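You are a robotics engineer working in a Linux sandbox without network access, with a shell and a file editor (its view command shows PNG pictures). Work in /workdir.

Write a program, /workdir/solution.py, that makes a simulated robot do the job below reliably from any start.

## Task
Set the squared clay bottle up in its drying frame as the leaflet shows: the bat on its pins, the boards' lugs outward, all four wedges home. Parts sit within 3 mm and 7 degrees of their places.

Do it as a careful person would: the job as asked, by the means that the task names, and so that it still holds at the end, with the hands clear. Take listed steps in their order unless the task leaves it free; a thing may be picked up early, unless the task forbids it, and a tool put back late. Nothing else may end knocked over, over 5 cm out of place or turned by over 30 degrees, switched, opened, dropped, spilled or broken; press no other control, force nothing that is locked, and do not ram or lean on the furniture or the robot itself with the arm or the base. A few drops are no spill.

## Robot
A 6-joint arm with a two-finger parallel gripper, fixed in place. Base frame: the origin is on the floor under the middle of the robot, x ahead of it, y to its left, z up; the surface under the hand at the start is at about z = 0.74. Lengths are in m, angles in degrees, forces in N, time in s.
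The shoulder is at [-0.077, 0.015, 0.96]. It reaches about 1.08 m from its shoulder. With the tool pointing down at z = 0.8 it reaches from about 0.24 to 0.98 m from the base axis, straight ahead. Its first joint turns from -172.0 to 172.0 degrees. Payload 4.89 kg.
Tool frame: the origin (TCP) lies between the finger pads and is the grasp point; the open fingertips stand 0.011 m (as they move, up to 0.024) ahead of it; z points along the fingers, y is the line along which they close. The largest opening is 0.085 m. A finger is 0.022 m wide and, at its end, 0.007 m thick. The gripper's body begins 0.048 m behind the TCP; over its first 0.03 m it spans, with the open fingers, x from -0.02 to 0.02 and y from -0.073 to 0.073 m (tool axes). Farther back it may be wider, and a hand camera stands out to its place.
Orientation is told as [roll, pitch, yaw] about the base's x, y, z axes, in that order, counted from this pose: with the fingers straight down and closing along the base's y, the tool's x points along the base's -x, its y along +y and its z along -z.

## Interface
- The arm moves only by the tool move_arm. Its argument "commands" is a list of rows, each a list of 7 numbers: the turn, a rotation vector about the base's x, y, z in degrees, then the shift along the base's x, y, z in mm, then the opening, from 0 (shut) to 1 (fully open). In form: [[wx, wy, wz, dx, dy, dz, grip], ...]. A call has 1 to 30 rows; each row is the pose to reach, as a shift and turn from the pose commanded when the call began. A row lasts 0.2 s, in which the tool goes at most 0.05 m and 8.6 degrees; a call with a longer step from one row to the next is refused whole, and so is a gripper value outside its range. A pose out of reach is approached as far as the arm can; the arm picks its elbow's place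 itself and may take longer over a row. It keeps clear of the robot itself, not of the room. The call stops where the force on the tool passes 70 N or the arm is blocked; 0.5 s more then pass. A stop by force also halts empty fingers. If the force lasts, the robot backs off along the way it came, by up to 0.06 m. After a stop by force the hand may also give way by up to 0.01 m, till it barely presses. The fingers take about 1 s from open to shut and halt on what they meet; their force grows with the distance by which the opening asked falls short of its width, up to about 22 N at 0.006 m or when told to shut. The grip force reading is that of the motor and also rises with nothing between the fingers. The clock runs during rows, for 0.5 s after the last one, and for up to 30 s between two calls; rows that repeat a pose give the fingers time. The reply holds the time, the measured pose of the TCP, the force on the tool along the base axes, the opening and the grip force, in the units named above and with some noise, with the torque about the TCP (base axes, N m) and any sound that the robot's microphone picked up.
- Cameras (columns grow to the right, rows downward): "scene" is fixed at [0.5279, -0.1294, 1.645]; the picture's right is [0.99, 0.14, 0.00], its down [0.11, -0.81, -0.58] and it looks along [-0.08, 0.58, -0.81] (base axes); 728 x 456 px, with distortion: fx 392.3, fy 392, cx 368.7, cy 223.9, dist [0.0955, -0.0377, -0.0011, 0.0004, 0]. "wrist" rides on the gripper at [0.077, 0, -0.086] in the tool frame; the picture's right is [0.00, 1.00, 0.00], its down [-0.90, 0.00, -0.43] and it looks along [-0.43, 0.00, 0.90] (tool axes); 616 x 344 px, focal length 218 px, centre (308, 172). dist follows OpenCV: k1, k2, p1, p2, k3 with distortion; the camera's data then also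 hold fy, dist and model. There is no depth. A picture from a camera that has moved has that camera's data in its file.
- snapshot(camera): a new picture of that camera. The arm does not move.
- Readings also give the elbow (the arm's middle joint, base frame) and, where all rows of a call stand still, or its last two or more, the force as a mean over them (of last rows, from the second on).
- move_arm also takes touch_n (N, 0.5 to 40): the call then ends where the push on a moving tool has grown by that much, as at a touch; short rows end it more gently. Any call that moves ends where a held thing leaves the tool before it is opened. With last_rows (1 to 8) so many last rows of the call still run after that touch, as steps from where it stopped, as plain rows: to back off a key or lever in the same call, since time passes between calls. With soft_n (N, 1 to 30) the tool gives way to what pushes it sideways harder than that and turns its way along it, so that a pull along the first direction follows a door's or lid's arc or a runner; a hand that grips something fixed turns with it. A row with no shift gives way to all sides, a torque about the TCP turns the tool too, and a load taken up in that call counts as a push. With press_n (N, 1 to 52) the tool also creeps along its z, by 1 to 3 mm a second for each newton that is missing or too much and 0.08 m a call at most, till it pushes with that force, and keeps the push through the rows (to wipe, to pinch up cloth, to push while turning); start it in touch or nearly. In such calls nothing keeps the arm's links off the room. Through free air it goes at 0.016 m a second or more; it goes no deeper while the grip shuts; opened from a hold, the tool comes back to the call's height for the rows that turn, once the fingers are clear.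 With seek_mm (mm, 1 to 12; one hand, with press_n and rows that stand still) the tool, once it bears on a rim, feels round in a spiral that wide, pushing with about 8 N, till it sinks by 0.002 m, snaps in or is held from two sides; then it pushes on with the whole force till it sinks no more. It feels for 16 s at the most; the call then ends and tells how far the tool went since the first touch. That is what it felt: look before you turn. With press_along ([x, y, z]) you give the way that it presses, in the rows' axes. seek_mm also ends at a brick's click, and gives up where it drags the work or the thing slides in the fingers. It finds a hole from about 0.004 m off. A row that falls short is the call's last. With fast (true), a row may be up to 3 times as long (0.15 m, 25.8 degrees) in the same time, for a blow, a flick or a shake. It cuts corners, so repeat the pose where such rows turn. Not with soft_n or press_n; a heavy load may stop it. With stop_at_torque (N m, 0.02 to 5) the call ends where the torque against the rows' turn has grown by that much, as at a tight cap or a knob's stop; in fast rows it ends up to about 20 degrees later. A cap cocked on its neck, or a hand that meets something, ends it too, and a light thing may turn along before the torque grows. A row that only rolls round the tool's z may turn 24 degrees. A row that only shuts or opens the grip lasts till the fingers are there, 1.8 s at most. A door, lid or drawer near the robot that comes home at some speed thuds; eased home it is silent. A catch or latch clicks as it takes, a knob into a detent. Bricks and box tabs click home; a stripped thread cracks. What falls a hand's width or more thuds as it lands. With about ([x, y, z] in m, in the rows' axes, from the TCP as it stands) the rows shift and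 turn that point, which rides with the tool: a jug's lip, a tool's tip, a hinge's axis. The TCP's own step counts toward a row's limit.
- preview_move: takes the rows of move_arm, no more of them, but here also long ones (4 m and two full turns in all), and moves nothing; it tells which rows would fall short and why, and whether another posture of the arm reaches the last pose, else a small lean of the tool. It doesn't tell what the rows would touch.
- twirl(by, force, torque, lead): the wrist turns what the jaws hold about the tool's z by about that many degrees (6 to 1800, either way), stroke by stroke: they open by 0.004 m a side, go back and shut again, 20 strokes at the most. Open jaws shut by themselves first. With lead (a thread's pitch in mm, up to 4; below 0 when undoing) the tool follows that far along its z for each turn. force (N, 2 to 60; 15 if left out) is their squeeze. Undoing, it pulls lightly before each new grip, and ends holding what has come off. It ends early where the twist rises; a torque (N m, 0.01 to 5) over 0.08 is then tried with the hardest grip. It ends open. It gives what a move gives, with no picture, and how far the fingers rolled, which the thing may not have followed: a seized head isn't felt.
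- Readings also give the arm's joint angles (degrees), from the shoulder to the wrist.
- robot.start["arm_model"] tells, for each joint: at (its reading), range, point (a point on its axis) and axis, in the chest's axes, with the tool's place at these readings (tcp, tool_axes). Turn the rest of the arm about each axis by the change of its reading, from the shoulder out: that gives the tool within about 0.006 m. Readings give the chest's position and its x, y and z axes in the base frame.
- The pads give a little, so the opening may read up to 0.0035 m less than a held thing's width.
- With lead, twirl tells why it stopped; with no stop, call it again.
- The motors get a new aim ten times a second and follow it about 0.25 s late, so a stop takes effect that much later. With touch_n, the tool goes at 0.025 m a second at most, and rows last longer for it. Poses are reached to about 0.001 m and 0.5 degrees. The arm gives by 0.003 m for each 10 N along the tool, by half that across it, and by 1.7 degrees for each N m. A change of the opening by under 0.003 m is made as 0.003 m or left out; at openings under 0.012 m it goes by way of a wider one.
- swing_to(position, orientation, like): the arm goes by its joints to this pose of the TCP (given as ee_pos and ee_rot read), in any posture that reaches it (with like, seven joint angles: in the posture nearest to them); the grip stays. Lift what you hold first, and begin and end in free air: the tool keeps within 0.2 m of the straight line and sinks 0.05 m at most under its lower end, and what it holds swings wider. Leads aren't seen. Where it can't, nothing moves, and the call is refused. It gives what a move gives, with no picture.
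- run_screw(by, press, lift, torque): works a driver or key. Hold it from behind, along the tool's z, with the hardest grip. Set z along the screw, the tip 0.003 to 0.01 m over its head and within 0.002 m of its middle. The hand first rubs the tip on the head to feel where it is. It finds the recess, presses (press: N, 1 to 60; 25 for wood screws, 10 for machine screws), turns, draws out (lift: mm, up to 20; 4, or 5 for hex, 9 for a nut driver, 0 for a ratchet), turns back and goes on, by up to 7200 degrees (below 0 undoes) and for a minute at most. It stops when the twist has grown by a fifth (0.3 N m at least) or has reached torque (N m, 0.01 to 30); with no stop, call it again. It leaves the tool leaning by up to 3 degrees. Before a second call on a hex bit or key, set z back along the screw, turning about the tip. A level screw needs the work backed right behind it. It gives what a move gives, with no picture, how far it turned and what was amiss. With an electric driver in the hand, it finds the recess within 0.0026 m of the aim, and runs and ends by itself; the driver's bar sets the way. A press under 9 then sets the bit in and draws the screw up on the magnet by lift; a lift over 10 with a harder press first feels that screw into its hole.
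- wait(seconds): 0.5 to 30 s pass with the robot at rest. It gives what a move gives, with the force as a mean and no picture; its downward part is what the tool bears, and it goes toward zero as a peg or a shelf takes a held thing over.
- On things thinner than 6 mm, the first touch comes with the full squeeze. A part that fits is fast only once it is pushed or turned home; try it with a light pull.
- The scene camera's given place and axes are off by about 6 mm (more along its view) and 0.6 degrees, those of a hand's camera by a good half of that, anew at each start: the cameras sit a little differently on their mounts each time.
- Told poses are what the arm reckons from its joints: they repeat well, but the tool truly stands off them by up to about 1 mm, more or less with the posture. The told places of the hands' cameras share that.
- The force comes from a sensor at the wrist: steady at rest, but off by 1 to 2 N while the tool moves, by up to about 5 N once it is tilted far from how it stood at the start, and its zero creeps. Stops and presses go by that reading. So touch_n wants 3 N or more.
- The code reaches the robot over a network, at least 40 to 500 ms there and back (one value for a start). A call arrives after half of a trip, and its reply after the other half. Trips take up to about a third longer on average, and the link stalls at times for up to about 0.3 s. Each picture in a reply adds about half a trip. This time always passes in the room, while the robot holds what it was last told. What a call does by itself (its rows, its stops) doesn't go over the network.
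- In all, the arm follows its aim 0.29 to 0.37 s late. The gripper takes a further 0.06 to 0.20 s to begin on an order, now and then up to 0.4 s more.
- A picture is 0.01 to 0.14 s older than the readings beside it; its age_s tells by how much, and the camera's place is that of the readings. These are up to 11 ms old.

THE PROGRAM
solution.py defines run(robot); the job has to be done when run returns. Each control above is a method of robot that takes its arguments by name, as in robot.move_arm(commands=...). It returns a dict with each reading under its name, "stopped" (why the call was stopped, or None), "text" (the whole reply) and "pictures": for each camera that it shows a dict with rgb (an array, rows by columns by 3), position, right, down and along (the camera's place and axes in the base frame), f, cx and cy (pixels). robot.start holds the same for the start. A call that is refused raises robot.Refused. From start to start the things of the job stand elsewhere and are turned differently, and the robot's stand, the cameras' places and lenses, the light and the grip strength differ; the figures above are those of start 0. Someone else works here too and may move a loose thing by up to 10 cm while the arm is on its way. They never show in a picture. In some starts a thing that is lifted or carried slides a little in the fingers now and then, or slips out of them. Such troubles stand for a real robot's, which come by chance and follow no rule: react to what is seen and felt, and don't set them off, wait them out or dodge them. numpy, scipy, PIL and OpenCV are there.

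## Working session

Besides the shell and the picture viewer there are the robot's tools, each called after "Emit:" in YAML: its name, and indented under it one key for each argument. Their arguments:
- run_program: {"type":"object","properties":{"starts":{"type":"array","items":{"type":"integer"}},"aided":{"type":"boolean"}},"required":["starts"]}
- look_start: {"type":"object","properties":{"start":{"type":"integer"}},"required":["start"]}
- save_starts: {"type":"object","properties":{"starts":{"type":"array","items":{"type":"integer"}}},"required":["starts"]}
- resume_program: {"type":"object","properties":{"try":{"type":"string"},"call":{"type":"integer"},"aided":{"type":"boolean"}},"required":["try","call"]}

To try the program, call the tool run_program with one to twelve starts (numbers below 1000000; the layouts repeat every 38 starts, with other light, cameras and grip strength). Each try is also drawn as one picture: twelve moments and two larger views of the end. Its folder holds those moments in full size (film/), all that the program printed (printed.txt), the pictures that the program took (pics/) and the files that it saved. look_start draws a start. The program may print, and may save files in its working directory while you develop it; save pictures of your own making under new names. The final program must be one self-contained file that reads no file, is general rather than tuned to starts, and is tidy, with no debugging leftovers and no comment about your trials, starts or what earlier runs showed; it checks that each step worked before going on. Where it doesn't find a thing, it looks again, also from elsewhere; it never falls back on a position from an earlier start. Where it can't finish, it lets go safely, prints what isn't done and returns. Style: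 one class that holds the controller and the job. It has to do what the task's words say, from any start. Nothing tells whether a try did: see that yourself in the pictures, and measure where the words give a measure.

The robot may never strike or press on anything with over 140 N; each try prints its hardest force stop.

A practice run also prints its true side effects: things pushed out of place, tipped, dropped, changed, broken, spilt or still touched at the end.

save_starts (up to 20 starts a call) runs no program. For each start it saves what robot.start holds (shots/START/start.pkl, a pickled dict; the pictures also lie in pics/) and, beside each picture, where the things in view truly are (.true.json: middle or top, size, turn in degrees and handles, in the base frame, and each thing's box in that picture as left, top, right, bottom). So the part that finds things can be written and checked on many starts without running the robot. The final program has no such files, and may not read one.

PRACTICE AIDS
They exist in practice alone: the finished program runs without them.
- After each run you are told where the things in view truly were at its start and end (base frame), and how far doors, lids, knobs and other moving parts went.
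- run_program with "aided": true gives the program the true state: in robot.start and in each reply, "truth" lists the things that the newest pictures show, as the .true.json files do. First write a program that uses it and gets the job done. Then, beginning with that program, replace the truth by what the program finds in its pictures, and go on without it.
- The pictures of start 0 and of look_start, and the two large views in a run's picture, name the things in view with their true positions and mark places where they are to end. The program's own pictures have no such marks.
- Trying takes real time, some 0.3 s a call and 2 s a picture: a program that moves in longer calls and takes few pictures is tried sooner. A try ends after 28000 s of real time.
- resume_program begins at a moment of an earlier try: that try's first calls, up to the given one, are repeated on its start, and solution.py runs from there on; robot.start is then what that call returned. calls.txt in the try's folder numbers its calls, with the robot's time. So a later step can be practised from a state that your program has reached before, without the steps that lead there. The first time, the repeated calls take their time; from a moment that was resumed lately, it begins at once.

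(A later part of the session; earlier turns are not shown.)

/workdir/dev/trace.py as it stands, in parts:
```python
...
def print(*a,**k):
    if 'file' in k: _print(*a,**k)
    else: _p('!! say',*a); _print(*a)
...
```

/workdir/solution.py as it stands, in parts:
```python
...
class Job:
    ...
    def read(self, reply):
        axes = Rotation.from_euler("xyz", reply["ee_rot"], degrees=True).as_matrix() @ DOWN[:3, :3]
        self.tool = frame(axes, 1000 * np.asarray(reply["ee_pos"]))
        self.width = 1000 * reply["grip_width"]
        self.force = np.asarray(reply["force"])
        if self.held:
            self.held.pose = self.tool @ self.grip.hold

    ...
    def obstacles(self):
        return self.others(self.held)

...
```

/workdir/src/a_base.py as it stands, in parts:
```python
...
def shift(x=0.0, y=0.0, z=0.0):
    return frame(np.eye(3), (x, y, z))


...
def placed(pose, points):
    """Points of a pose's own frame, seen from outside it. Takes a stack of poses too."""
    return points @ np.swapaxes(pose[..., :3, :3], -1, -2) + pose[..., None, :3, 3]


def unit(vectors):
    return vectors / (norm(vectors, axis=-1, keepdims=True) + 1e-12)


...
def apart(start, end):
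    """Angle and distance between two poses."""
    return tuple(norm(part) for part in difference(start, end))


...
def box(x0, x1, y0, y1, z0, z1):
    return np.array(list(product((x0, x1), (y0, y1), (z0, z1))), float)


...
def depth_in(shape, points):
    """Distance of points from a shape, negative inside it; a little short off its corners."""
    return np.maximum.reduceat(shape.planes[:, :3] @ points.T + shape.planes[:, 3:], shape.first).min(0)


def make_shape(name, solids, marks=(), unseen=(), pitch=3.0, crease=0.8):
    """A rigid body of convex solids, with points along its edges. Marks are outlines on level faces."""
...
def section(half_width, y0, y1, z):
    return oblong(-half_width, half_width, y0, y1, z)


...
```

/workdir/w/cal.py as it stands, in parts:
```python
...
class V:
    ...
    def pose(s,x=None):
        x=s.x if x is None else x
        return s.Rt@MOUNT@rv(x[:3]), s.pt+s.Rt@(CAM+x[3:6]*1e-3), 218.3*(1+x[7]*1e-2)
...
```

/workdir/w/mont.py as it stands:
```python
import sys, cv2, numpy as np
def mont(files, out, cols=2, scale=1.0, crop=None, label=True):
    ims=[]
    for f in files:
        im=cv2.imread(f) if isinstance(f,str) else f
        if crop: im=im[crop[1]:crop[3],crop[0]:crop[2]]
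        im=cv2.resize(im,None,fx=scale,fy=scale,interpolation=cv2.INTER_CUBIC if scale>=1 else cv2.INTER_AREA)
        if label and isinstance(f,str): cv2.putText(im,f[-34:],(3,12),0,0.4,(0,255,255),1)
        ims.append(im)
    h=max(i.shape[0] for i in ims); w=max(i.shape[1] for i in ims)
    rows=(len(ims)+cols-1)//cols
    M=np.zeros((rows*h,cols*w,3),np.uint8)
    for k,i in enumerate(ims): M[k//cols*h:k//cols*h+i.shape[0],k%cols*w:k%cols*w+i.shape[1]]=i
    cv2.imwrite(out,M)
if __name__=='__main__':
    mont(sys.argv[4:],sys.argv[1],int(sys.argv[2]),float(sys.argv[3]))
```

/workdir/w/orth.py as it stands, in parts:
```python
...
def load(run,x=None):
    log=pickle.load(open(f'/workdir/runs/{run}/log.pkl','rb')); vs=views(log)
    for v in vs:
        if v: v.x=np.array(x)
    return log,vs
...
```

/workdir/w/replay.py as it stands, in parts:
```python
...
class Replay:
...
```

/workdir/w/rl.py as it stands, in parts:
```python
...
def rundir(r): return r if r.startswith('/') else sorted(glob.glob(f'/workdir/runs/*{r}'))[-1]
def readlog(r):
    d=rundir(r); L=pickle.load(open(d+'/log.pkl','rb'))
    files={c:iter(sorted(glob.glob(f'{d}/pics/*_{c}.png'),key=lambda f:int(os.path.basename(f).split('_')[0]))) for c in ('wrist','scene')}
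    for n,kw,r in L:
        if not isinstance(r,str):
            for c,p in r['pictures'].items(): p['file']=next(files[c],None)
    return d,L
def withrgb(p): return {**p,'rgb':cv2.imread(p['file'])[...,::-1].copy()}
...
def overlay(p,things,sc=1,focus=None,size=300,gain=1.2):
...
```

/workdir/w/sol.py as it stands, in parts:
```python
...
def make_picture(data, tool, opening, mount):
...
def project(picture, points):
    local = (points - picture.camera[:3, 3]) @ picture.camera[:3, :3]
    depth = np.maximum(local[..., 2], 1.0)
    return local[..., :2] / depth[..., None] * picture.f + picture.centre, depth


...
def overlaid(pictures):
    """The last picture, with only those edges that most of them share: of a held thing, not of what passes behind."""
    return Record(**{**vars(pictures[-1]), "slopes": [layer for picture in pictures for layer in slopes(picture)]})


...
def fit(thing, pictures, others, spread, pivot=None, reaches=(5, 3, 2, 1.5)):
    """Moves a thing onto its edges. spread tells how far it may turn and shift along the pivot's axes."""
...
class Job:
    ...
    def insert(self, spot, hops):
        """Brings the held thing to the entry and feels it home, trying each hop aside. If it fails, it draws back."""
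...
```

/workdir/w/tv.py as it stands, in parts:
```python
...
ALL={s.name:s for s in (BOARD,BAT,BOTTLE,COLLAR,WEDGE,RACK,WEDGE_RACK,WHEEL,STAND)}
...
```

View /workdir/runs/018_start24/film.png

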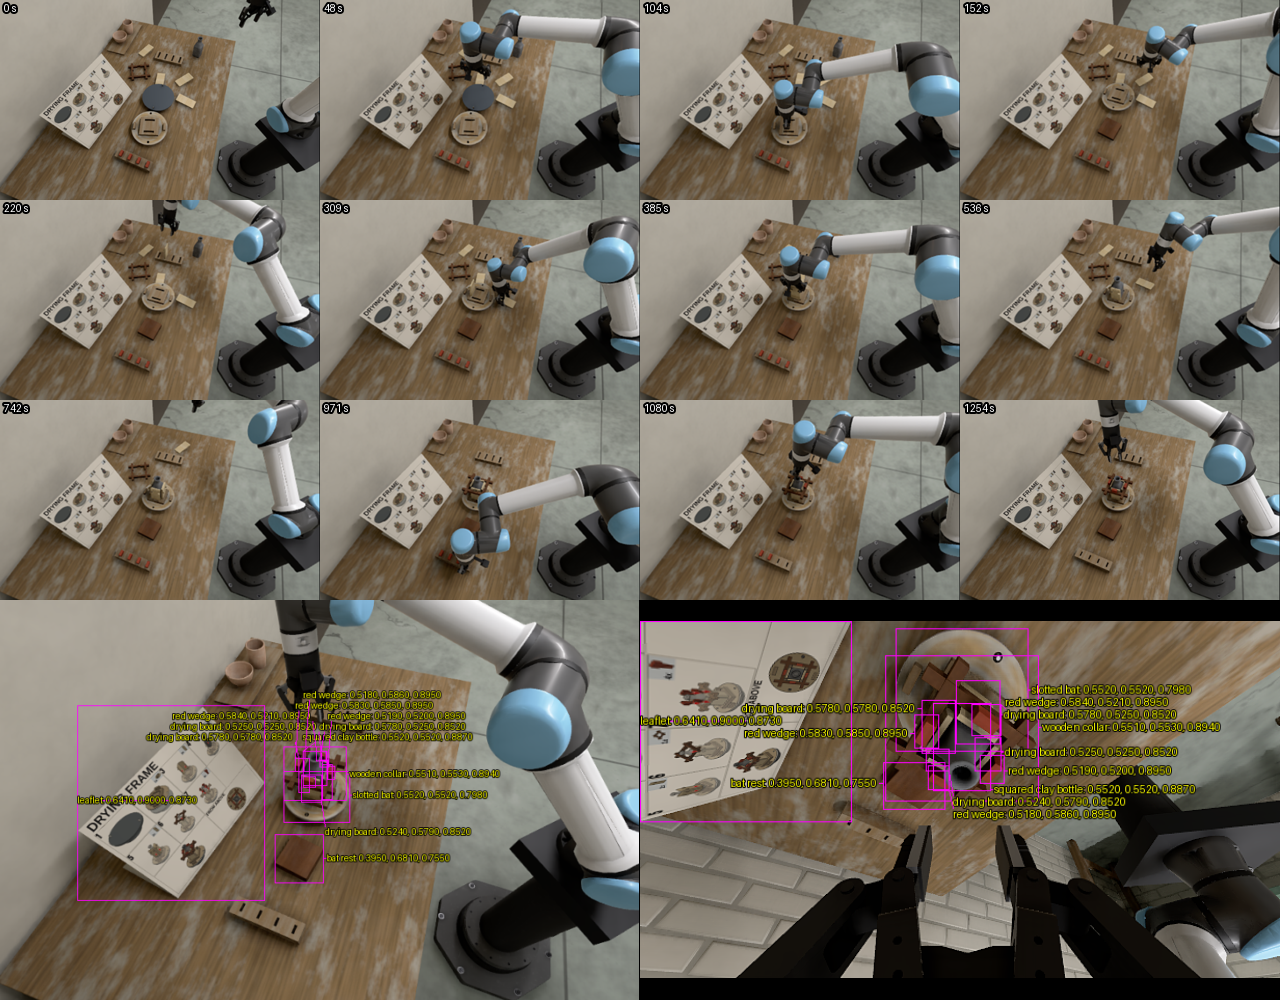

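```bash
cd /workdir && cat w/tv.py w/hv.py; python - <<'E'
import sys; sys.path.insert(0,'w')
from rl import *
d,L=readlog('010_start0')
print(L[4][2].get('truth')[:3])
E
sed -n 1,75p runs/018_start6/trace.txt | cut -c1-170 | sed -n 2,60p
```

```text
"""tv.py run n1 n2 ... : overlays of traced pictures (by call number)"""
import sys; sys.path.insert(0,'/workdir/w')
from rl import *
ALL={s.name:s for s in (BOARD,BAT,BOTTLE,COLLAR,WEDGE,RACK,WEDGE_RACK,WHEEL,STAND)}
_c={}
def trace(run):
    if run not in _c:
        d,L=readlog(run); _c[run]=d,L,{e['n']:e for e in pickle.load(open(d+'/trace.pkl','rb'))}
    return _c[run]
def tpic(run,n):
    d,L,T=trace(run); e=T[n]
    p=make_picture(withrgb(L[n][2]['pictures']['wrist']),e['tool'],e['opening'],inv(e['tool'])@e['camera'])
    K=[Record(shape=ALL[s],pose=P.copy(),score=sc,held=h) for s,P,sc,h in e['things']]
    return p,K
if __name__=='__main__':
    a=sys.argv[1:]; raw='-r' in a; full='-f' in a; a=[x for x in a if x[0]!='-']; run=a[0]; ims=[]
    if len(a)==1: print([(n,e['by']) for n,e in trace(run)[2].items()]); sys.exit()
    for n in map(int,a[1:]):
        p,K=tpic(run,n); im=overlay(p,[] if raw else K,1 if full else 2)
        if not full: im=im[40:620,300:932]
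        cv2.putText(im,str(n),(5,20),0,0.6,(0,255,255),2); ims.append(im)
    mont(ims,'/workdir/w/m1.png',2 if full or len(ims) in (2,4) else 3,1)
import sys; sys.path.insert(0,'/workdir/w')
from tv import *
run=sys.argv[1]; ims=[]; hold=None; sc=float(os.environ.get('SC',4))
for a in sys.argv[2:]:
    p,K=tpic(run,int(a.rstrip('n'))); h=[t for t in K if t.held][0]
    if hold is None or a[-1]=='n': hold=inv(p.tool)@h.pose
    h.pose=p.tool@hold
    im=overlay(p,[h],sc,gain=1.35); im=im[int(60*sc):int(280*sc),int(245*sc):int(371*sc)].copy(); cv2.putText(im,a,(5,20),0,0.6,(0,255,255),2); ims.append(im)
mont(ims,'/workdir/w/m1.png',min(4,len(ims)),1)
[{'name': 'slotted bat', 'centre': [0.38, 0.681, 0.783], 'size': [0.2, 0.2, 0.027], 'yaw': -13.0, 'tilt': 0, 'foot_top_z': [0.77, 0.797]}, {'name': 'squared clay bottle', 'centre': [0.481, 0.274, 0.815], 'size': [0.056, 0.056, 0.15], 'yaw': 23.0, 'tilt': 0, 'foot_top_z': [0.74, 0.89]}, {'name': 'wooden collar', 'centre': [0.77, 0.573, 0.748], 'size': [0.148, 0.148, 0.016], 'yaw': -178.0, 'tilt': 0, 'foot_top_z': [0.74, 0.756]}]
[28 t56] ===== bat
[33 t97] refit True bat[400, 680, 783] 0.69 L0 t0 moved (0.1 0.0 -0.0 | -0.0 -0.0 -0.0)
[33 t97] take bat cost 1.2 to wheel grasp (0.0 0.0 13.4 | 127.3 127.3 0.0) out 1
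[36 t103]   there 0.75 n538 of 0.69 
[38 t108]   there 0.71 n430 of 0.69 
[47 t122]   hold same 0.71 slid 0.73 (-0.0 0.1 -0.2 | -0.1 0.0 0.0) chg (0.0 0.4 -0.7 | -0.1 1.2 -0.1) w56.4 
[48 t127]   feel () left 27.2 !!
[49 t127]   kept 0.97 of 408 
[50 t129]   feel (6.0,) left 26.9 !!
[51 t131]   feel () left 50.0 !!
[52 t132]   insert wheel 1 False short 48.3 !!
[58 t136]   hold same 0.74 slid 0.74 (-0.0 0.0 -0.0 | -0.1 0.0 0.0) chg (0.0 0.0 -0.2 | -0.1 0.1 0.0) w56.4 
[59 t142]   feel () left 28.3 !!
[60 t142]   kept 0.97 of 411 
[61 t144]   feel (6.0,) left 27.4 !!
[62 t146]   feel () left 50.8 !!
[63 t147]   feel (6.0,) left 28.1 !!
[64 t149]   feel () left 50.8 !!
[65 t150]   feel (6.0,) left 27.7 !!
[66 t152]   feel () left 50.7 !!
[67 t153]   insert wheel 3 False short 48.2 !!
[73 t158]   hold same 0.74 slid 0.74 (-0.0 0.0 -0.0 | -0.0 -0.0 0.0) chg (-0.0 0.0 -0.1 | -0.0 0.0 0.0) w56.4 
[74 t164]   feel () left 27.8 !!
[75 t164]   kept 0.96 of 409 
[76 t166]   feel (6.0,) left 27.1 !!
[77 t167]   feel () left 49.8 !!
[78 t169]   feel (6.0,) left 27.2 !!
[79 t170]   feel () left 50.0 !!
[80 t172]   feel (6.0,) left 27.6 !!
[81 t174]   feel () left 50.4 !!
[82 t175]   feel (6.0,) left 26.2 !!
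[84 t184]   feel () left 9.7 !!
[85 t186]   insert wheel 5 True short 0.2 
[91 t198] confirm bat 0.1d/1.5 s0.70  
[91 t198] ===== board 1
[96 t210] refit True board[590, 224, 798] 0.62 L105 t0 moved (0.2 -0.2 -0.1 | 0.0 -0.0 -0.1)
[96 t210] take board cost 2.5 to bat grasp (0.0 4.0 113.9 | 127.3 127.3 0.0) out 1
[100 t221]   there 0.42 n212 of 0.62 
[102 t227]   there 0.45 n204 of 0.62 
[111 t240]   hold same 0.44 slid 0.54 (0.3 1.8 -0.1 | 0.9 -0.2 -0.1) chg (0.5 2.1 -0.2 | 1.0 -0.3 0.4) w54.0 !! SLID
[113 t244]   kept 0.71 of 151 
[115 t248]   feel () left 22.3 !!
[116 t249]   insert bat 1 False short 50.1 !!
[122 t253]   hold same 0.49 slid 0.53 (-0.1 -1.7 1.2 | -1.5 0.1 0.0) chg (-0.2 -0.1 -0.0 | -0.0 0.1 0.1) w54.0 
[124 t258]   kept 0.83 of 138 
[126 t264]   insert bat 3 True short 0.5 
[133 t278] confirm bat 0.1d/1.1 s0.70  
[133 t278] confirm board 1 0.0d/1.1 s0.57  
[133 t278] ===== board 2
[138 t297] refit True board[432, 339, 747] 0.68 L167 t84 moved (0.1 -0.1 0.3 | 0.0 -0.0 0.0)
[138 t297] take board cost 2.3 to board rack grasp (0.0 -12.7 64.4 | -87.3 87.3 55.6) out 1
[142 t306]   there 0.78 n156 of 0.68 
[144 t311]   there 0.76 n121 of 0.68 
[153 t324]   hold same 0.73 slid 0.79 (0.1 -1.0 0.0 | -2.6 -0.2 0.3) chg (-0.4 -0.0 -0.1 | -0.0 0.3 0.7) w54.0 
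[155 t327]   kept 0.84 of 73 
[157 t334]   insert board rack 1 True short 0.5 
[159 t337] ===== board 2
[165 t350] refit True board[743, 241, 806] 0.57 L63 t0 moved (-0.2 0.3 -0.0 | -0.0 0.0 -1.1)
[165 t350] take board cost 4.4 to bat grasp (0.0 14.1 112.9 | 117.6 117.6 -18.6) out 1
```

```bash
cd /workdir && python - <<'E'
import sys; sys.path.insert(0,'w')
from rl import *
d,L=readlog('018_start6')
for i in list(range(39,54))+list(range(73,87)):
    n,kw,r=L[i]
    if n=='move_arm':
        print(i,len(kw['commands']),np.array(kw['commands'][0])[3:6],np.array(kw['commands'][-1])[3:6],kw.get('touch_n'),np.array(r['ee_pos'])*1e3,r['force'],r['torque'],r['stopped'],r['t'])
print(L[48][2]['text'])
E
```

```text
39 3 [0. 0. 0.] [0. 0. 0.] None [400.1 679.8 810.8] [-2.2, -2.4, 7.1] [-0.15, -0.43, -0.1] None 110.8
40 3 [ 0.  0. 30.] [ 0.  0. 45.] None [399.7 680.  855.1] [-0.7, -0.7, -2.7] [0.11, -0.1, -0.02] None 112.3
41 19 [ 0.    0.   21.93] [ 116.26 -164.18   10.62] None [515.1 517.9 869.5] [-5.8, 3.7, 7.7] [-0.53, -0.57, -0.13] None 117.0
42 3 [ 4.95  0.01 20.  ] [ 9.9   0.02 40.  ] None [526.3 515.7 906.1] [-0.8, -0.4, -2.3] [0.06, -0.1, -0.02] None 118.4
44 2 [-21.1    2.18   3.4 ] [-21.1    2.18   3.4 ] None [505.2 518.1 908.9] [-1.0, -0.1, -2.4] [0.03, -0.13, -0.01] None 120.0
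46 2 [ 9.9 -0.2  0.6] [ 9.9 -0.2  0.6] None [514.9 517.8 910.2] [-1.0, -0.6, -2.4] [0.09, -0.15, -0.01] None 121.6
48 22 [ 0.11 -0.13 -2.92] [  1.54  -1.88 -64.78] 4.0 [516.1 517.1 872.6] [-1.3, 0.6, -2.1] [0.05, -0.09, 0.01] stopped in row 15: the force on the tool changed by as much as was asked; the commanded pose now lies on the row's line, as far along as the tool got 127.1
50 20 [0. 0. 0.] [  0.34  -1.18 -27.18] 6.0 [515.5 516.9 872.3] [-1.4, 1.6, -1.0] [0.04, -0.16, 0.07] stopped in row 5: the force on the tool changed by as much as was asked; the commanded pose now lies on the row's line, as far along as the tool got 129.2
51 30 [ 0.02 -0.02 -1.19] [  0.64  -0.7  -35.63] 4.0 [515.8 517.2 872.4] [-1.6, 0.2, -0.5] [-0.06, -0.21, -0.03] stopped in row 3: the force on the tool changed by as much as was asked; the commanded pose now lies on the row's line, as far along as the tool got 130.6
52 2 [ 0.7  -1.29  2.02] [ 0.7  -1.29  2.02] None [517.1 515.2 874.7] [-1.7, 0.9, -1.5] [0.0, -0.16, -0.01] None 131.8
53 3 [ 4.95  0.01 20.  ] [ 9.9   0.02 40.  ] None [526.8 515.1 913.6] [-1.1, -0.6, -2.4] [0.1, -0.15, -0.02] None 133.2
74 23 [ 0.01  0.05 -2.99] [  0.12   0.75 -68.76] 4.0 [516.5 516.7 873.4] [-1.0, -0.2, -2.5] [0.04, -0.13, 0.0] stopped in row 17: the force on the tool changed by as much as was asked; the commanded pose now lies on the row's line, as far along as the tool got 163.6
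76 20 [0. 0. 0.] [  0.02  -0.75 -27.76] 6.0 [516.2 516.9 872.7] [-1.8, -0.3, -1.1] [0.12, -0.13, -0.03] stopped in row 5: the force on the tool changed by as much as was asked; the commanded pose now lies on the row's line, as far along as the tool got 165.7
77 30 [ 0.01 -0.02 -1.19] [  0.2   -0.67 -35.76] 4.0 [516.  516.9 872.4] [-1.4, -0.4, -1.8] [0.13, -0.15, -0.01] stopped in row 3: the force on the tool changed by as much as was asked; the commanded pose now lies on the row's line, as far along as the tool got 167.1
78 19 [0. 0. 0.] [ -0.89  -2.37 -26.76] 6.0 [516.7 516.9 872.7] [-2.2, 0.4, -0.1] [0.03, -0.18, -0.04] stopped in row 5: the force on the tool changed by as much as was asked; the commanded pose now lies on the row's line, as far along as the tool got 168.8
79 30 [-0.04 -0.06 -1.19] [ -1.17  -1.69 -35.76] 4.0 [516.5 516.9 872.6] [-2.2, 1.4, -0.6] [0.03, -0.27, 0.04] stopped in row 4: the force on the tool changed by as much as was asked; the commanded pose now lies on the row's line, as far along as the tool got 170.2
80 20 [0. 0. 0.] [  1.43   0.47 -26.96] 6.0 [517.3 516.5 873.2] [-1.5, 1.0, -1.4] [0.09, -0.18, 0.07] stopped in row 5: the force on the tool changed by as much as was asked; the commanded pose now lies on the row's line, as far along as the tool got 172.0
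81 30 [ 0.01  0.02 -1.18] [  0.41   0.61 -35.28] 4.0 [516.3 516.4 873. ] [-1.2, 1.1, -1.9] [0.07, -0.16, 0.08] stopped in row 4: the force on the tool changed by as much as was asked; the commanded pose now lies on the row's line, as far along as the tool got 173.5
82 20 [0. 0. 0.] [ -1.2    0.96 -27.36] 6.0 [516.6 516.9 871.8] [-0.3, -0.4, -2.4] [0.05, -0.04, 0.0] stopped in row 5: the force on the tool changed by as much as was asked; the commanded pose now lies on the row's line, as far along as the tool got 175.2
83 30 [-0.04  0.01 -1.2 ] [ -1.13   0.34 -35.97] 4.0 [516.2 516.8 835.9] [-1.4, -0.9, -1.7] [0.1, -0.2, 0.0] None 182.0
84 11 [-0.77  0.45 -1.27] [ -1.14   0.57 -13.26] 4.0 [515.8 516.7 832.3] [-0.1, -1.7, -2.9] [0.09, -0.1, -0.02] stopped in row 5: the force on the tool changed by as much as was asked; the commanded pose now lies on the row's line, as far along as the tool got 183.8
85 9 [-0.   -0.   -1.18] [ -0.04  -0.04 -10.66] 14.0 [516.  517.1 826.8] [-0.2, -3.9, 7.5] [0.11, -0.3, -0.19] None 186.4
86 3 [0. 0. 0.] [0. 0. 0.] None [516.1 517.1 826.9] [-1.4, -1.0, 0.9] [0.15, -0.19, -0.01] None 188.5
t: 127.1
ee_pos: [0.5161, 0.5171, 0.8726]
ee_rot: [0.8, 0.0, 45.1]
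force: [-1.3, 0.6, -2.1]
torque: [0.05, -0.09, 0.01]
grip_width: 0.0564
grip_force: 30.5
joint angles: [37.1, 34.0, 0.0, 86.2, 120.1, 89.2, -8.0]
elbow: [0.2451, 0.1489, 1.312]
joints allow a turn about the tool's z of: [180.0, -160.0]
chest position: [-0.0001, -0.0001, 0.9599]
chest axes: [[1.0, 0.0, 0.0], [0.0, 1.0, -0.0001], [0.0, 0.0001, 1.0]]
stopped in row 15: the force on the tool changed by as much as was asked; the commanded pose now lies on the row's line, as far along as the tool got
```

```bash
cd /workdir && python w/tv.py 018_start6 47 49 -f && python - <<'E'
import cv2,glob
print(sorted(glob.glob('/workdir/runs/018_start6/film/*')))
E
```

```text
['/workdir/runs/018_start6/film/00_0s.png', '/workdir/runs/018_start6/film/01_46s.png', '/workdir/runs/018_start6/film/02_103s.png', '/workdir/runs/018_start6/film/03_151s.png', '/workdir/runs/018_start6/film/04_217s.png', '/workdir/runs/018_start6/film/05_272s.png', '/workdir/runs/018_start6/film/06_381s.png', '/workdir/runs/018_start6/film/07_475s.png', '/workdir/runs/018_start6/film/08_652s.png', '/workdir/runs/018_start6/film/09_902s.png', '/workdir/runs/018_start6/film/10_1005s.png', '/workdir/runs/018_start6/film/11_1161s.png']
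```

View /workdir/w/m1.png

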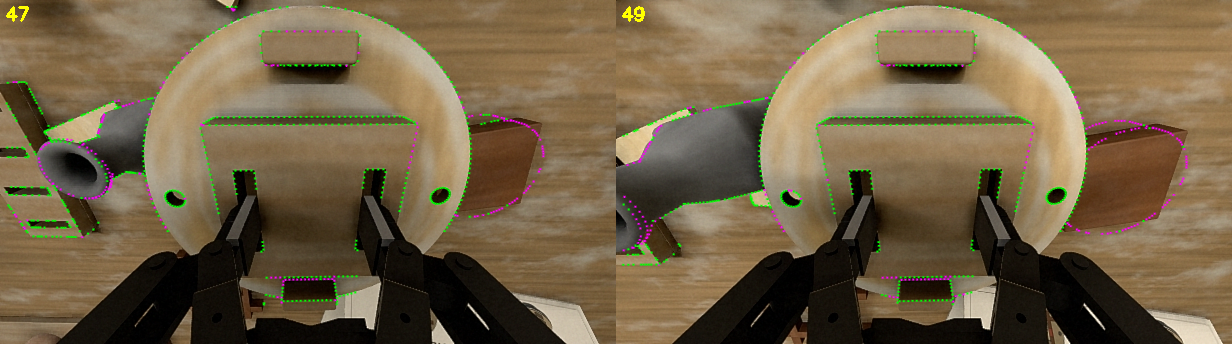

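```bash
cd /workdir && cat > w/cases.py <<'E'
"""cases.py run : replays the run's own program, dumps each in-hand measurement -> run/cases.pkl"""
import sys; sys.path.insert(0,'/workdir/w')
from replay import *
run=sys.argv[1]; d=rundir(run); f=d+'/solution.py'
src=open(f).read() if os.path.exists(f) else open('/workdir/solution.py').read()
g={'__name__':'solution'}; w='/tmp/rp_'+run; os.makedirs(w,exist_ok=True); os.chdir(w); exec(compile(src,f,'exec'),g)
Job=g['Job']; C=[]; R=Replay(run); inv=g['inv']
mh,ins,snap=Job.measure_hold,Job.insert,Job.snap
last=[]
def _snap(s):
    p=snap(s); last.append((R.i,p.tool.copy(),p.camera.copy(),p.opening)); return p
def _mh(s,spot):
    c=dict(shape=s.held.shape.name,prior=s.grip.hold.copy(),anchor=getattr(spot.anchor.shape,'name','floor'))
    C.append(c)
    try: mh(s,spot)
    finally: c.update(n=R.i,pics=last[-3:],hold=s.grip.hold.copy(),things=[(t.shape.name,t.pose.copy()) for t in s.obstacles()],seat=spot.anchor.pose@spot.pose)
def _ins(s,spot,h):
    k=len(last); r=ins(s,spot,h); C[-1].update(ok=r,entry=last[k],end_tool=s.tool.copy(),end_n=R.i); return r
Job.measure_hold,Job.insert,Job.snap=_mh,_ins,_snap
try: g['run'](R)
except Stop: print('stopped')
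pickle.dump(C,open(d+'/cases.pkl','wb')); print(run,len(C))
E
ls runs/018_start6 | head; (python w/cases.py 018_start30 | tail -1; python w/cases.py 018_start24 | tail -1) & (python w/cases.py 018_start14 | tail -1; python w/cases.py 018_start6 | tail -1); wait
```

```text
calls.txt
film
film.png
log.pkl
pics
printed.txt
solution.py
trace.pkl
trace.txt
018_start14 19
018_start30 19
018_start6 20
018_start24 17
```

```bash
cd /workdir && cat > w/cv.py <<'E'
import sys; sys.path.insert(0,'/workdir/w')
from tv import *
def cases(run,shape=None):
    d,L=readlog(run); out=[]
    for c in pickle.load(open(d+'/cases.pkl','rb')):
        if shape and c['shape']!=shape or 'n' not in c: continue
        mk=lambda n,t,cam,o:make_picture(withrgb(L[n][2]['pictures']['wrist']),t,o,inv(t)@cam)
        r=Record(**c); r.run=run; r.shape=ALL[c['shape']]; r.pics=[mk(*p) for p in c['pics']]; r.entry=mk(*c['entry']) if 'entry' in c else None
        r.things=[Record(shape=ALL[s],pose=P) for s,P in c['things']]; out.append(r)
    return out
def rel(A,B):
    T=inv(A)@B; return '(%5.1f %5.1f %5.1f | %s)'%(*T[:3,3],' '.join('%4.1f'%v for v in Rotation.from_matrix(T[:3,:3]).as_rotvec(degrees=True)))
def show(p,shape,hold,sc=5,label='',raw=False):
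    t=Record(shape=shape,pose=p.tool@hold); uv=project(p,placed(t.pose,shape.points))[0]
    im=overlay(p,[] if raw else [t],sc,gain=1.3); x0,y0=np.maximum(uv.min(0)-10,0); x1,y1=np.minimum(uv.max(0)+10,[616,300])
    im=im[int(y0*sc):int(y1*sc),int(x0*sc):int(x1*sc)].copy(); cv2.putText(im,label,(5,20),0,0.6,(0,255,255),2); return im
if __name__=='__main__':
    run=sys.argv[1]; C={c.n:c for c in cases(run)}; ims=[]
    for a in sys.argv[2:]:
        c=C[int(a.rstrip('pr'))]; ims.append(show(c.pics[-1],c.shape,c.prior if a[-1]=='p' else c.hold,float(os.environ.get('SC',5)),a,a[-1]=='r'))
    mont(ims,'/workdir/w/m1.png',min(4,len(ims)),1)
E
cat w/mont.py; python w/cv.py 018_start30 213r 213p 213 239; python - <<'E'
import sys; sys.path.insert(0,'/workdir/w')
from cv import *
for run in ('018_start30','018_start14'):
  for c in cases(run):
    print(run[-2:],c.n,c.shape.name,c.anchor,'chg',rel(c.prior,c.hold),getattr(c,'ok',None),'true-meas',rel(c.hold,inv(c.end_tool)@c.seat) if getattr(c,'ok',0) else '')
E
```

```text
import sys, cv2, numpy as np
def mont(files, out, cols=2, scale=1.0, crop=None, label=True):
    ims=[]
    for f in files:
        im=cv2.imread(f) if isinstance(f,str) else f
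        if crop: im=im[crop[1]:crop[3],crop[0]:crop[2]]
        im=cv2.resize(im,None,fx=scale,fy=scale,interpolation=cv2.INTER_CUBIC if scale>=1 else cv2.INTER_AREA)
        if label and isinstance(f,str): cv2.putText(im,f[-34:],(3,12),0,0.4,(0,255,255),1)
        ims.append(im)
    h=max(i.shape[0] for i in ims); w=max(i.shape[1] for i in ims)
    rows=(len(ims)+cols-1)//cols
    M=np.zeros((rows*h,cols*w,3),np.uint8)
    for k,i in enumerate(ims): M[k//cols*h:k//cols*h+i.shape[0],k%cols*w:k%cols*w+i.shape[1]]=i
    cv2.imwrite(out,M)
if __name__=='__main__':
    mont(sys.argv[4:],sys.argv[1],int(sys.argv[2]),float(sys.argv[3]))
30 47 bat wheel chg (  0.1   0.1  -0.5 | -0.1 -0.1 -0.0) True true-meas ( -0.3  -0.0  -0.4 |  0.0 -0.0 -0.1)
30 79 board floor chg (  0.0  -8.4   0.6 | -4.8  0.0 -0.1) True true-meas ( -0.1   2.4  -1.0 |  0.1  0.1  0.1)
30 105 board board rack chg (  0.8   0.5  -0.7 |  0.2 -0.2 -1.0) True true-meas ( -0.4   0.2   0.7 | -0.2  0.1 -0.0)
30 130 board bat chg ( -0.1  -0.2  -0.7 |  0.1  0.1  0.6) True true-meas (  0.7  -0.4  -1.0 | -0.1 -0.3 -0.1)
30 160 board floor chg ( -0.1  -0.1   0.1 |  0.0  0.3 -0.2) True true-meas ( -0.2   0.4  -0.2 |  0.1  0.0 -0.3)
30 186 board board rack chg (  2.1  -0.2  -1.0 | -0.3 -1.7  0.1) True true-meas (  0.6   0.6   0.4 |  0.0 -0.1 -0.2)
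30 213 board bat chg (  0.2   3.8  -1.6 |  2.4 -0.1  0.2) False true-meas 
30 224 board bat chg (  0.3   2.1  -1.5 |  1.9 -0.2 -0.2) False true-meas 
30 239 board bat chg ( -0.4  -4.4   2.0 | -3.3  0.2  0.3) True true-meas ( -0.2  -2.4   0.2 | -0.3 -0.2 -0.1)
30 273 bottle bat chg (  0.0  -0.0  -0.1 | -0.0 -0.0 -1.3) True true-meas ( -0.5  -0.5  -1.3 | -0.1 -0.1  0.0)
30 303 board board rack chg (  0.2   0.0   0.1 |  0.0 -0.1 -0.5) True true-meas (  0.5   0.2   0.3 | -0.4 -0.1 -0.2)
30 331 board bat chg (  0.4   0.5  -0.3 |  0.2 -0.1  0.9) True true-meas (  0.9   0.3  -0.6 |  0.3 -0.3 -0.2)
30 363 board board rack chg (  0.5   0.7  -0.1 | -0.1  0.2 -0.5) True true-meas ( -0.0  -0.4  -0.3 | -0.0  0.2  0.3)
30 392 board bat chg (  0.5   0.5  -0.5 |  0.2 -0.1  0.9) True true-meas ( -0.7   0.5  -1.2 |  0.1  0.1  0.1)
30 424 collar bat chg (  0.0  -0.1  -0.2 | -0.3 -0.0 -0.0) True true-meas (  0.0   0.3   0.3 |  0.2 -0.0  0.1)
30 455 wedge collar chg (  0.0   0.0  -0.0 |  0.0 -0.3 -0.2) True true-meas (  0.1  -0.5  -0.1 | -0.1  0.1  0.2)
30 487 wedge collar chg ( -0.2  -2.4  -3.7 |  0.9 -0.5 -1.5) True true-meas ( -0.3   0.4   2.9 |  0.2  0.1  0.1)
30 519 wedge collar chg (  0.1  -2.7  -3.8 |  0.8 -0.2 -0.1) True true-meas ( -0.2   0.2   2.8 | -0.1  0.1 -0.3)
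30 553 wedge collar chg ( -0.2   2.5  -5.3 | -1.5  0.2 -0.3) True true-meas ( -0.0   0.2   4.1 | -0.0  0.2 -0.1)
14 46 bat wheel chg ( -0.1   0.3  -0.5 | -0.1  0.0 -0.1) True true-meas (  0.0  -0.4  -0.0 |  0.2 -0.1  0.2)
14 77 board board rack chg ( -0.2   1.4  -1.4 |  0.9  0.3 -0.7) True true-meas ( -0.3   0.1   0.3 |  0.0  0.3  0.1)
14 103 board bat chg ( -0.8   1.9  -1.1 |  1.0  0.4  0.2) True true-meas ( -0.2  -0.6  -0.1 | -0.0 -0.1  0.0)
14 136 board board rack chg ( -0.8   1.2  -0.8 |  1.7  0.5 -0.2) True true-meas (  0.2   0.1   0.3 | -0.0  0.0  0.2)
14 163 board bat chg ( -1.2   3.8  -1.7 |  2.4  0.6 -0.5) False true-meas 
14 174 board bat chg (  0.8  -3.2   1.9 | -2.6 -0.5  0.7) True true-meas (  0.7   0.4  -1.4 |  0.2 -0.2  0.3)
14 204 bottle bat chg ( -0.4  -0.4  -0.2 | -0.2  0.1  0.9) True true-meas (  0.4  -1.1  -1.8 | -0.5  0.1 -0.0)
14 235 board board rack chg (  0.2   1.0  -0.9 |  0.0 -0.3  0.4) True true-meas (  0.3  -0.5  -0.0 | -0.3 -0.0 -0.3)
14 262 board bat chg (  0.3   0.5  -0.6 |  0.2 -0.1  0.2) True true-meas ( -0.2  -0.1  -0.8 | -0.1  0.0  0.0)
14 292 board floor chg ( -0.4   0.4   0.1 |  0.1  0.2 -0.3) True true-meas ( -0.2  -0.6   0.3 |  0.0  0.2  0.1)
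14 318 board board rack chg ( -1.3  -2.5  -3.2 | -1.9  1.1  0.4) False true-meas 
14 329 board board rack chg (  0.1   0.3   0.0 |  0.1 -0.0  0.0) False true-meas 
14 344 board board rack chg (  0.1   2.7   0.1 |  1.3 -0.0 -0.0) True true-meas ( -0.1   0.2   2.3 | -0.2 -0.3  0.0)
14 373 board bat chg (  0.2   0.2  -0.6 |  0.0 -0.1 -0.0) True true-meas ( -0.6   0.1  -1.0 | -0.1  0.3 -0.3)
14 404 collar bat chg (  0.0   0.1  -0.4 |  0.3  0.0  0.1) True true-meas (  0.4  -0.0   1.0 | -0.1  0.1  0.1)
14 435 wedge collar chg ( -0.0   0.1  -0.1 |  0.0  0.1  0.0) True true-meas ( -0.1  -0.2  -0.8 |  0.1  0.2  0.5)
14 467 wedge collar chg ( -0.1  -2.0  -3.8 |  1.2 -0.1 -0.4) True true-meas ( -0.3  -0.3   2.9 | -0.1  0.3 -0.5)
14 499 wedge collar chg ( -0.0  -1.7  -3.2 |  0.8 -0.0  0.0) True true-meas ( -0.5   0.1   1.9 |  0.5 -0.1 -0.1)
14 533 wedge collar chg ( -0.1  -1.2  -5.3 |  2.2 -0.1 -0.4) True true-meas ( -0.1  -0.1   1.8 | -0.2  0.2 -0.1)
```

View /workdir/w/m1.png

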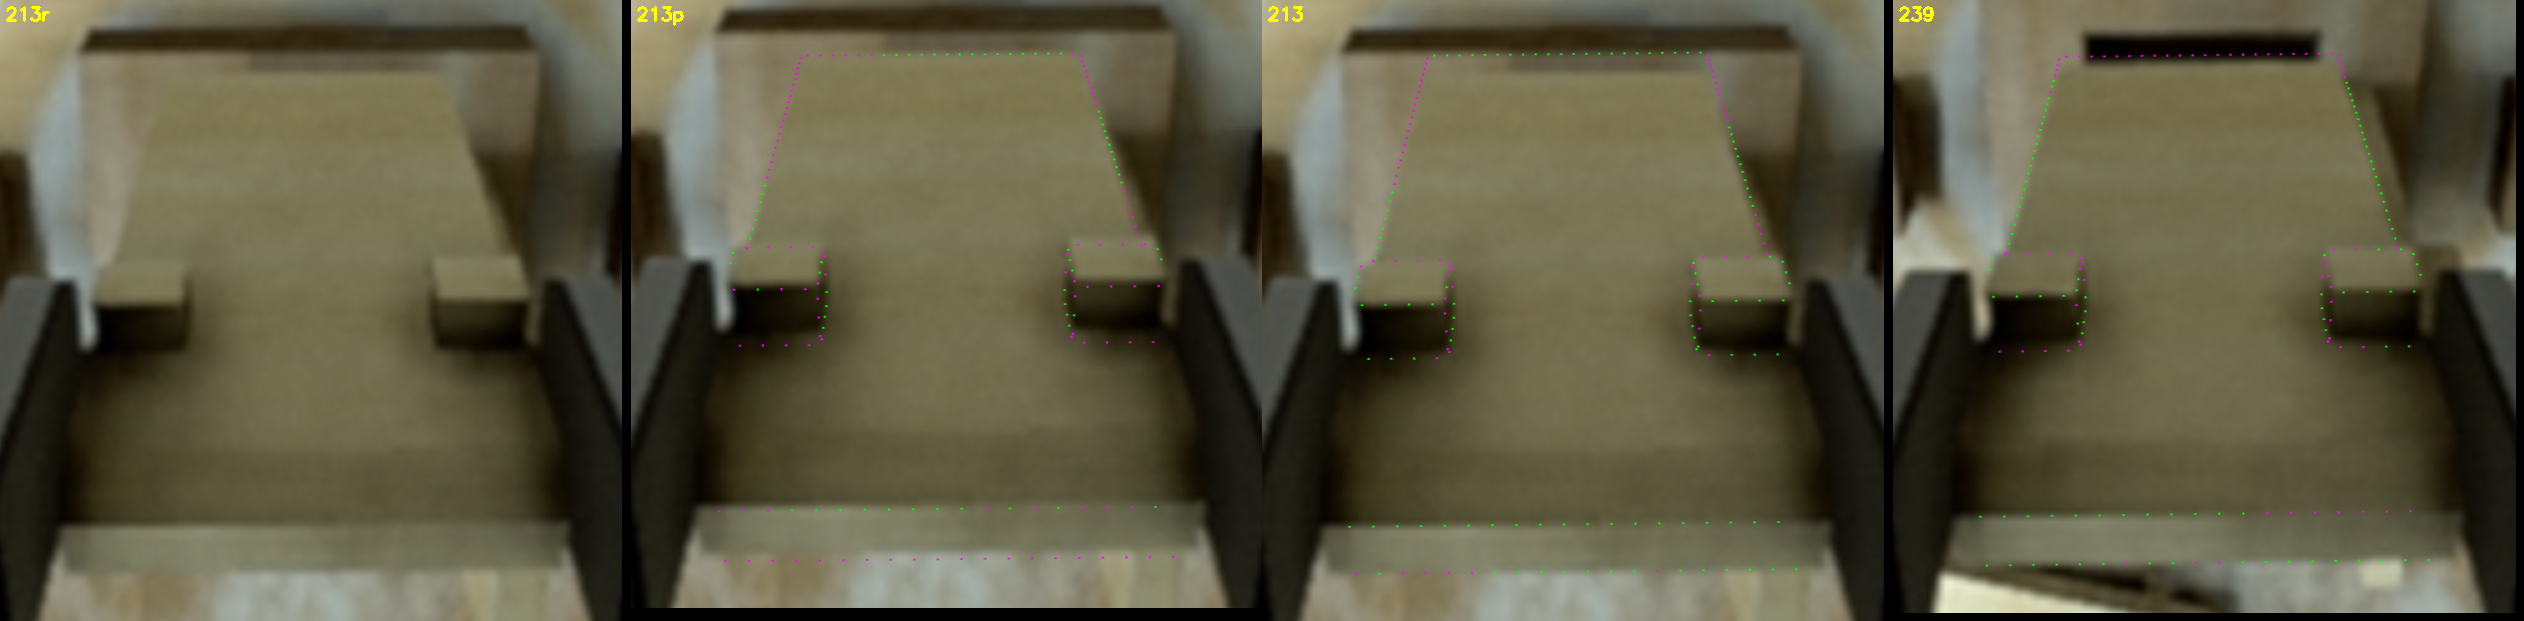

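```bash
cd /workdir && SC=6 python w/cv.py 018_start30 455 487p 487 553p 553 519r && python -c "
import sys; sys.path.insert(0,'w')
from mont import *
mont(['w/m1.png'],'w/m1.png',1,1,label=False)"
```

```text
(no output)
```

View /workdir/w/m1.png

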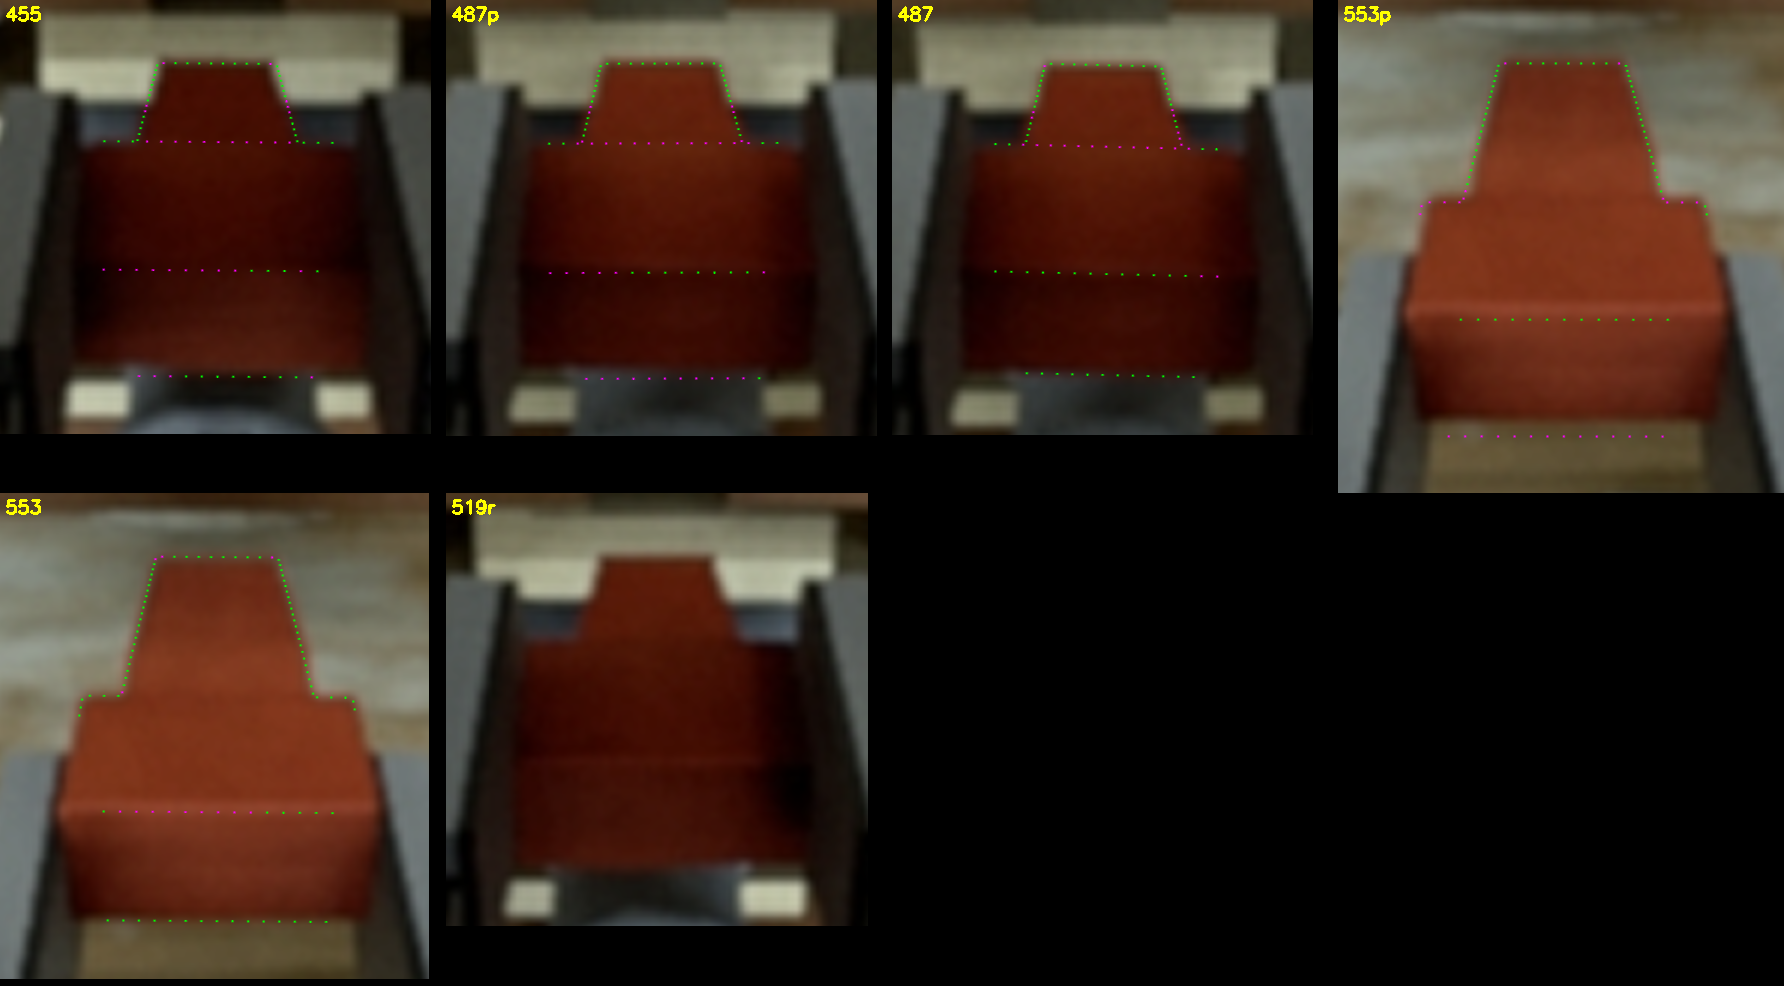

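```bash
cd /workdir && cat > w/t_shape.py <<'E'
import sys; sys.path.insert(0,'/workdir/w')
from cv import *
name=sys.argv[1]
RUNS=[os.path.dirname(f) for f in sorted(glob.glob('/workdir/runs/*/cases.pkl'))]
C=[]
for r in RUNS:
    prev=None
    for c in cases(r,name):
        if (prev is None or getattr(prev,'ok',False)) and getattr(c,'ok',None) is not None and apart(c.prior,c.hold)[1]<7: c.pic=overlaid(c.pics); C.append(c)
        prev=c
print(len(C))
def mk(p):
    if name=='wedge':
        s=make_shape("wedge",[box(-p['hw'],p['hw'],p['y0'],p['y1'],p['z0'],p['H']),np.concatenate([section(p['bw'],0,p['bt'],p['z0']),section(p['tw'],0,p['tt'],-p['L'])])],pitch=1.5)
    else:
        s=make_shape("board",[np.concatenate([section(27-p['fx'],-5+p['fy'],5-p['fy'],0),section(27,-5,5,p['fz']),section(27,-5,5,p['bz']),section(27,-5,p['by'],p['H'])]),box(p['l0'],p['l1'],5,p['ly'],p['lz0'],p['lz1']),box(-p['l1'],-p['l0'],5,p['ly'],p['lz0'],p['lz1'])],pitch=2.5,crease=0.9)
    out=unit(s.one+s.other); convex=depth_in(s,s.points+0.3*out)>0
    s.points=s.points-p['r']*out*(convex*(1-(s.one*s.other).sum(1)))[:,None]
    return s
P=dict(hw=14,y0=0,y1=12.6,z0=0,H=20,bw=10,bt=5.7,tw=7.75,tt=1.4,L=34,r=0) if name=='wedge' else dict(fx=1.5,fy=1.5,fz=2.5,bz=108,by=2,H=116,l0=15,l1=26,ly=13,lz0=84,lz1=93,r=0)
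FREEP=sys.argv[2].split(',')
for a in sys.argv[3:]: k,v=a.split('='); P[k]=float(v)
def ev(p,show=False):
    s=mk(p); tot=[]; ch=[]
    for c in C:
        t=Record(shape=s,pose=c.pic.tool@c.prior)
        tot.append(fit(t,[c.pic],[],(1.5,0.1,1.5,0.15,0.3,0.15),c.pic.tool@shift(z=12),reaches=(4,2.5,1.5,1.5)))
        T=inv(c.prior)@inv(c.pic.tool)@t.pose; ch.append(T[:3,3])
    if show: print('mean change',np.mean(ch,0),np.std(ch,0))
    return np.mean(tot)
best=ev(P,True); print(P,best)
for st in (1.0,0.5,0.5,0.25):
    for k in FREEP:
        for sg in (1,-1):
            moved=False
            while True:
                Q=dict(P); Q[k]+=sg*st*(0.5 if k=='r' else 1)
                try: v=ev(Q)
                except Exception: break
                if v>best+0.001: P,best,moved=Q,v,True
                else: break
            if moved: break
    print({k:round(v,2) for k,v in P.items()},'%.3f'%best)
ev(P,True)
E
(python w/t_shape.py wedge r,H,y1,hw,z0,bw,tw,L,tt,bt > /tmp/a.txt &  python w/t_shape.py board r,lz1,lz0,ly,l0,l1,by,bz,H,fz,fy > /tmp/b.txt; wait); cat /tmp/a.txt /tmp/b.txt
```

```text
16
mean change [-0.08  0.03 -0.03] [0.1  0.06 0.04]
{'hw': 14, 'y0': 0, 'y1': 12.6, 'z0': 0, 'H': 20, 'bw': 10, 'bt': 5.7, 'tw': 7.75, 'tt': 1.4, 'L': 34, 'r': 0} 0.5422591118374214
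{'hw': 14, 'y0': 0, 'y1': 12.6, 'z0': 0, 'H': 20, 'bw': 10, 'bt': 5.7, 'tw': 7.75, 'tt': 1.4, 'L': 35.0, 'r': 0} 0.552
{'hw': 14, 'y0': 0, 'y1': 12.6, 'z0': -0.5, 'H': 20, 'bw': 10, 'bt': 6.7, 'tw': 7.75, 'tt': 1.4, 'L': 35.0, 'r': 0.25} 0.583
{'hw': 14, 'y0': 0, 'y1': 12.6, 'z0': -0.5, 'H': 20, 'bw': 10, 'bt': 6.7, 'tw': 7.75, 'tt': 1.4, 'L': 35.0, 'r': 0.25} 0.583
{'hw': 14.25, 'y0': 0, 'y1': 12.6, 'z0': -0.5, 'H': 20, 'bw': 10.25, 'bt': 6.7, 'tw': 7.75, 'tt': 1.4, 'L': 35.5, 'r': 0.38} 0.594
mean change [-0.09 -0.02 -0.  ] [0.1  0.07 0.06]
34
mean change [-0.01  0.13 -0.1 ] [0.61 0.21 0.16]
{'fx': 1.5, 'fy': 1.5, 'fz': 2.5, 'bz': 108, 'by': 2, 'H': 116, 'l0': 15, 'l1': 26, 'ly': 13, 'lz0': 84, 'lz1': 93, 'r': 0} 0.579075379102294
{'fx': 1.5, 'fy': 1.5, 'fz': 2.5, 'bz': 108, 'by': 2, 'H': 116, 'l0': 15, 'l1': 26, 'ly': 13, 'lz0': 83.0, 'lz1': 92.0, 'r': 0} 0.602
{'fx': 1.5, 'fy': 1.5, 'fz': 2.5, 'bz': 108, 'by': 1.5, 'H': 115.5, 'l0': 15, 'l1': 26, 'ly': 13, 'lz0': 83.5, 'lz1': 92.0, 'r': 0} 0.612
{'fx': 1.5, 'fy': 1.5, 'fz': 2.5, 'bz': 108, 'by': 1.5, 'H': 115.5, 'l0': 15, 'l1': 26, 'ly': 13, 'lz0': 83.0, 'lz1': 91.5, 'r': 0} 0.620
{'fx': 1.5, 'fy': 1.25, 'fz': 2.5, 'bz': 108, 'by': 1.75, 'H': 115.5, 'l0': 15, 'l1': 26, 'ly': 13, 'lz0': 83.0, 'lz1': 91.5, 'r': 0} 0.627
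mean change [ 0.    0.11 -0.01] [0.61 0.18 0.19]
```

```bash
cd /workdir && python - <<'E'
import sys; sys.path.insert(0,'w')
from rl import *
d,L=readlog('010_start0'); S={}
for l in L[:30]:
    for t in l[2].get('truth') or []: S[t['name']]=t
for t in S.values(): print(t)
E
SC=4 python w/cv.py 018_start14 318p 318 344 77 
```

```text
{'name': 'slotted bat', 'centre': [0.38, 0.681, 0.783], 'size': [0.2, 0.2, 0.027], 'yaw': -13.0, 'tilt': 0, 'foot_top_z': [0.77, 0.797]}
{'name': 'squared clay bottle', 'centre': [0.481, 0.274, 0.815], 'size': [0.056, 0.056, 0.15], 'yaw': 23.0, 'tilt': 0, 'foot_top_z': [0.74, 0.89]}
{'name': 'wooden collar', 'centre': [0.77, 0.573, 0.748], 'size': [0.148, 0.148, 0.016], 'yaw': -178.0, 'tilt': 0, 'foot_top_z': [0.74, 0.756]}
{'name': 'drying board', 'centre': [0.683, 0.4, 0.746], 'size': [0.054, 0.018, 0.116], 'yaw': 72.0, 'tilt': 84, 'foot_top_z': [0.732, 0.761]}
{'name': 'red wedge', 'centre': [0.269, 0.865, 0.777], 'size': [0.028, 0.013, 0.054], 'yaw': -51.0, 'tilt': 0, 'foot_top_z': [0.75, 0.804]}
{'name': 'wedge rack', 'centre': [0.218, 0.824, 0.762], 'size': [0.044, 0.19, 0.044], 'yaw': -51.0, 'tilt': 0, 'foot_top_z': [0.74, 0.784]}
{'name': 'leaflet', 'centre': [0.52, 0.968, 0.873], 'size': [0.42, 0.193, 0.265], 'yaw': -49.0, 'tilt': 0, 'foot_top_z': [0.74, 1.005]}
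{'name': 'board rack', 'centre': [0.795, 0.293, 0.753], 'size': [0.076, 0.2, 0.026], 'yaw': -45.0, 'tilt': 0, 'foot_top_z': [0.74, 0.766]}
```

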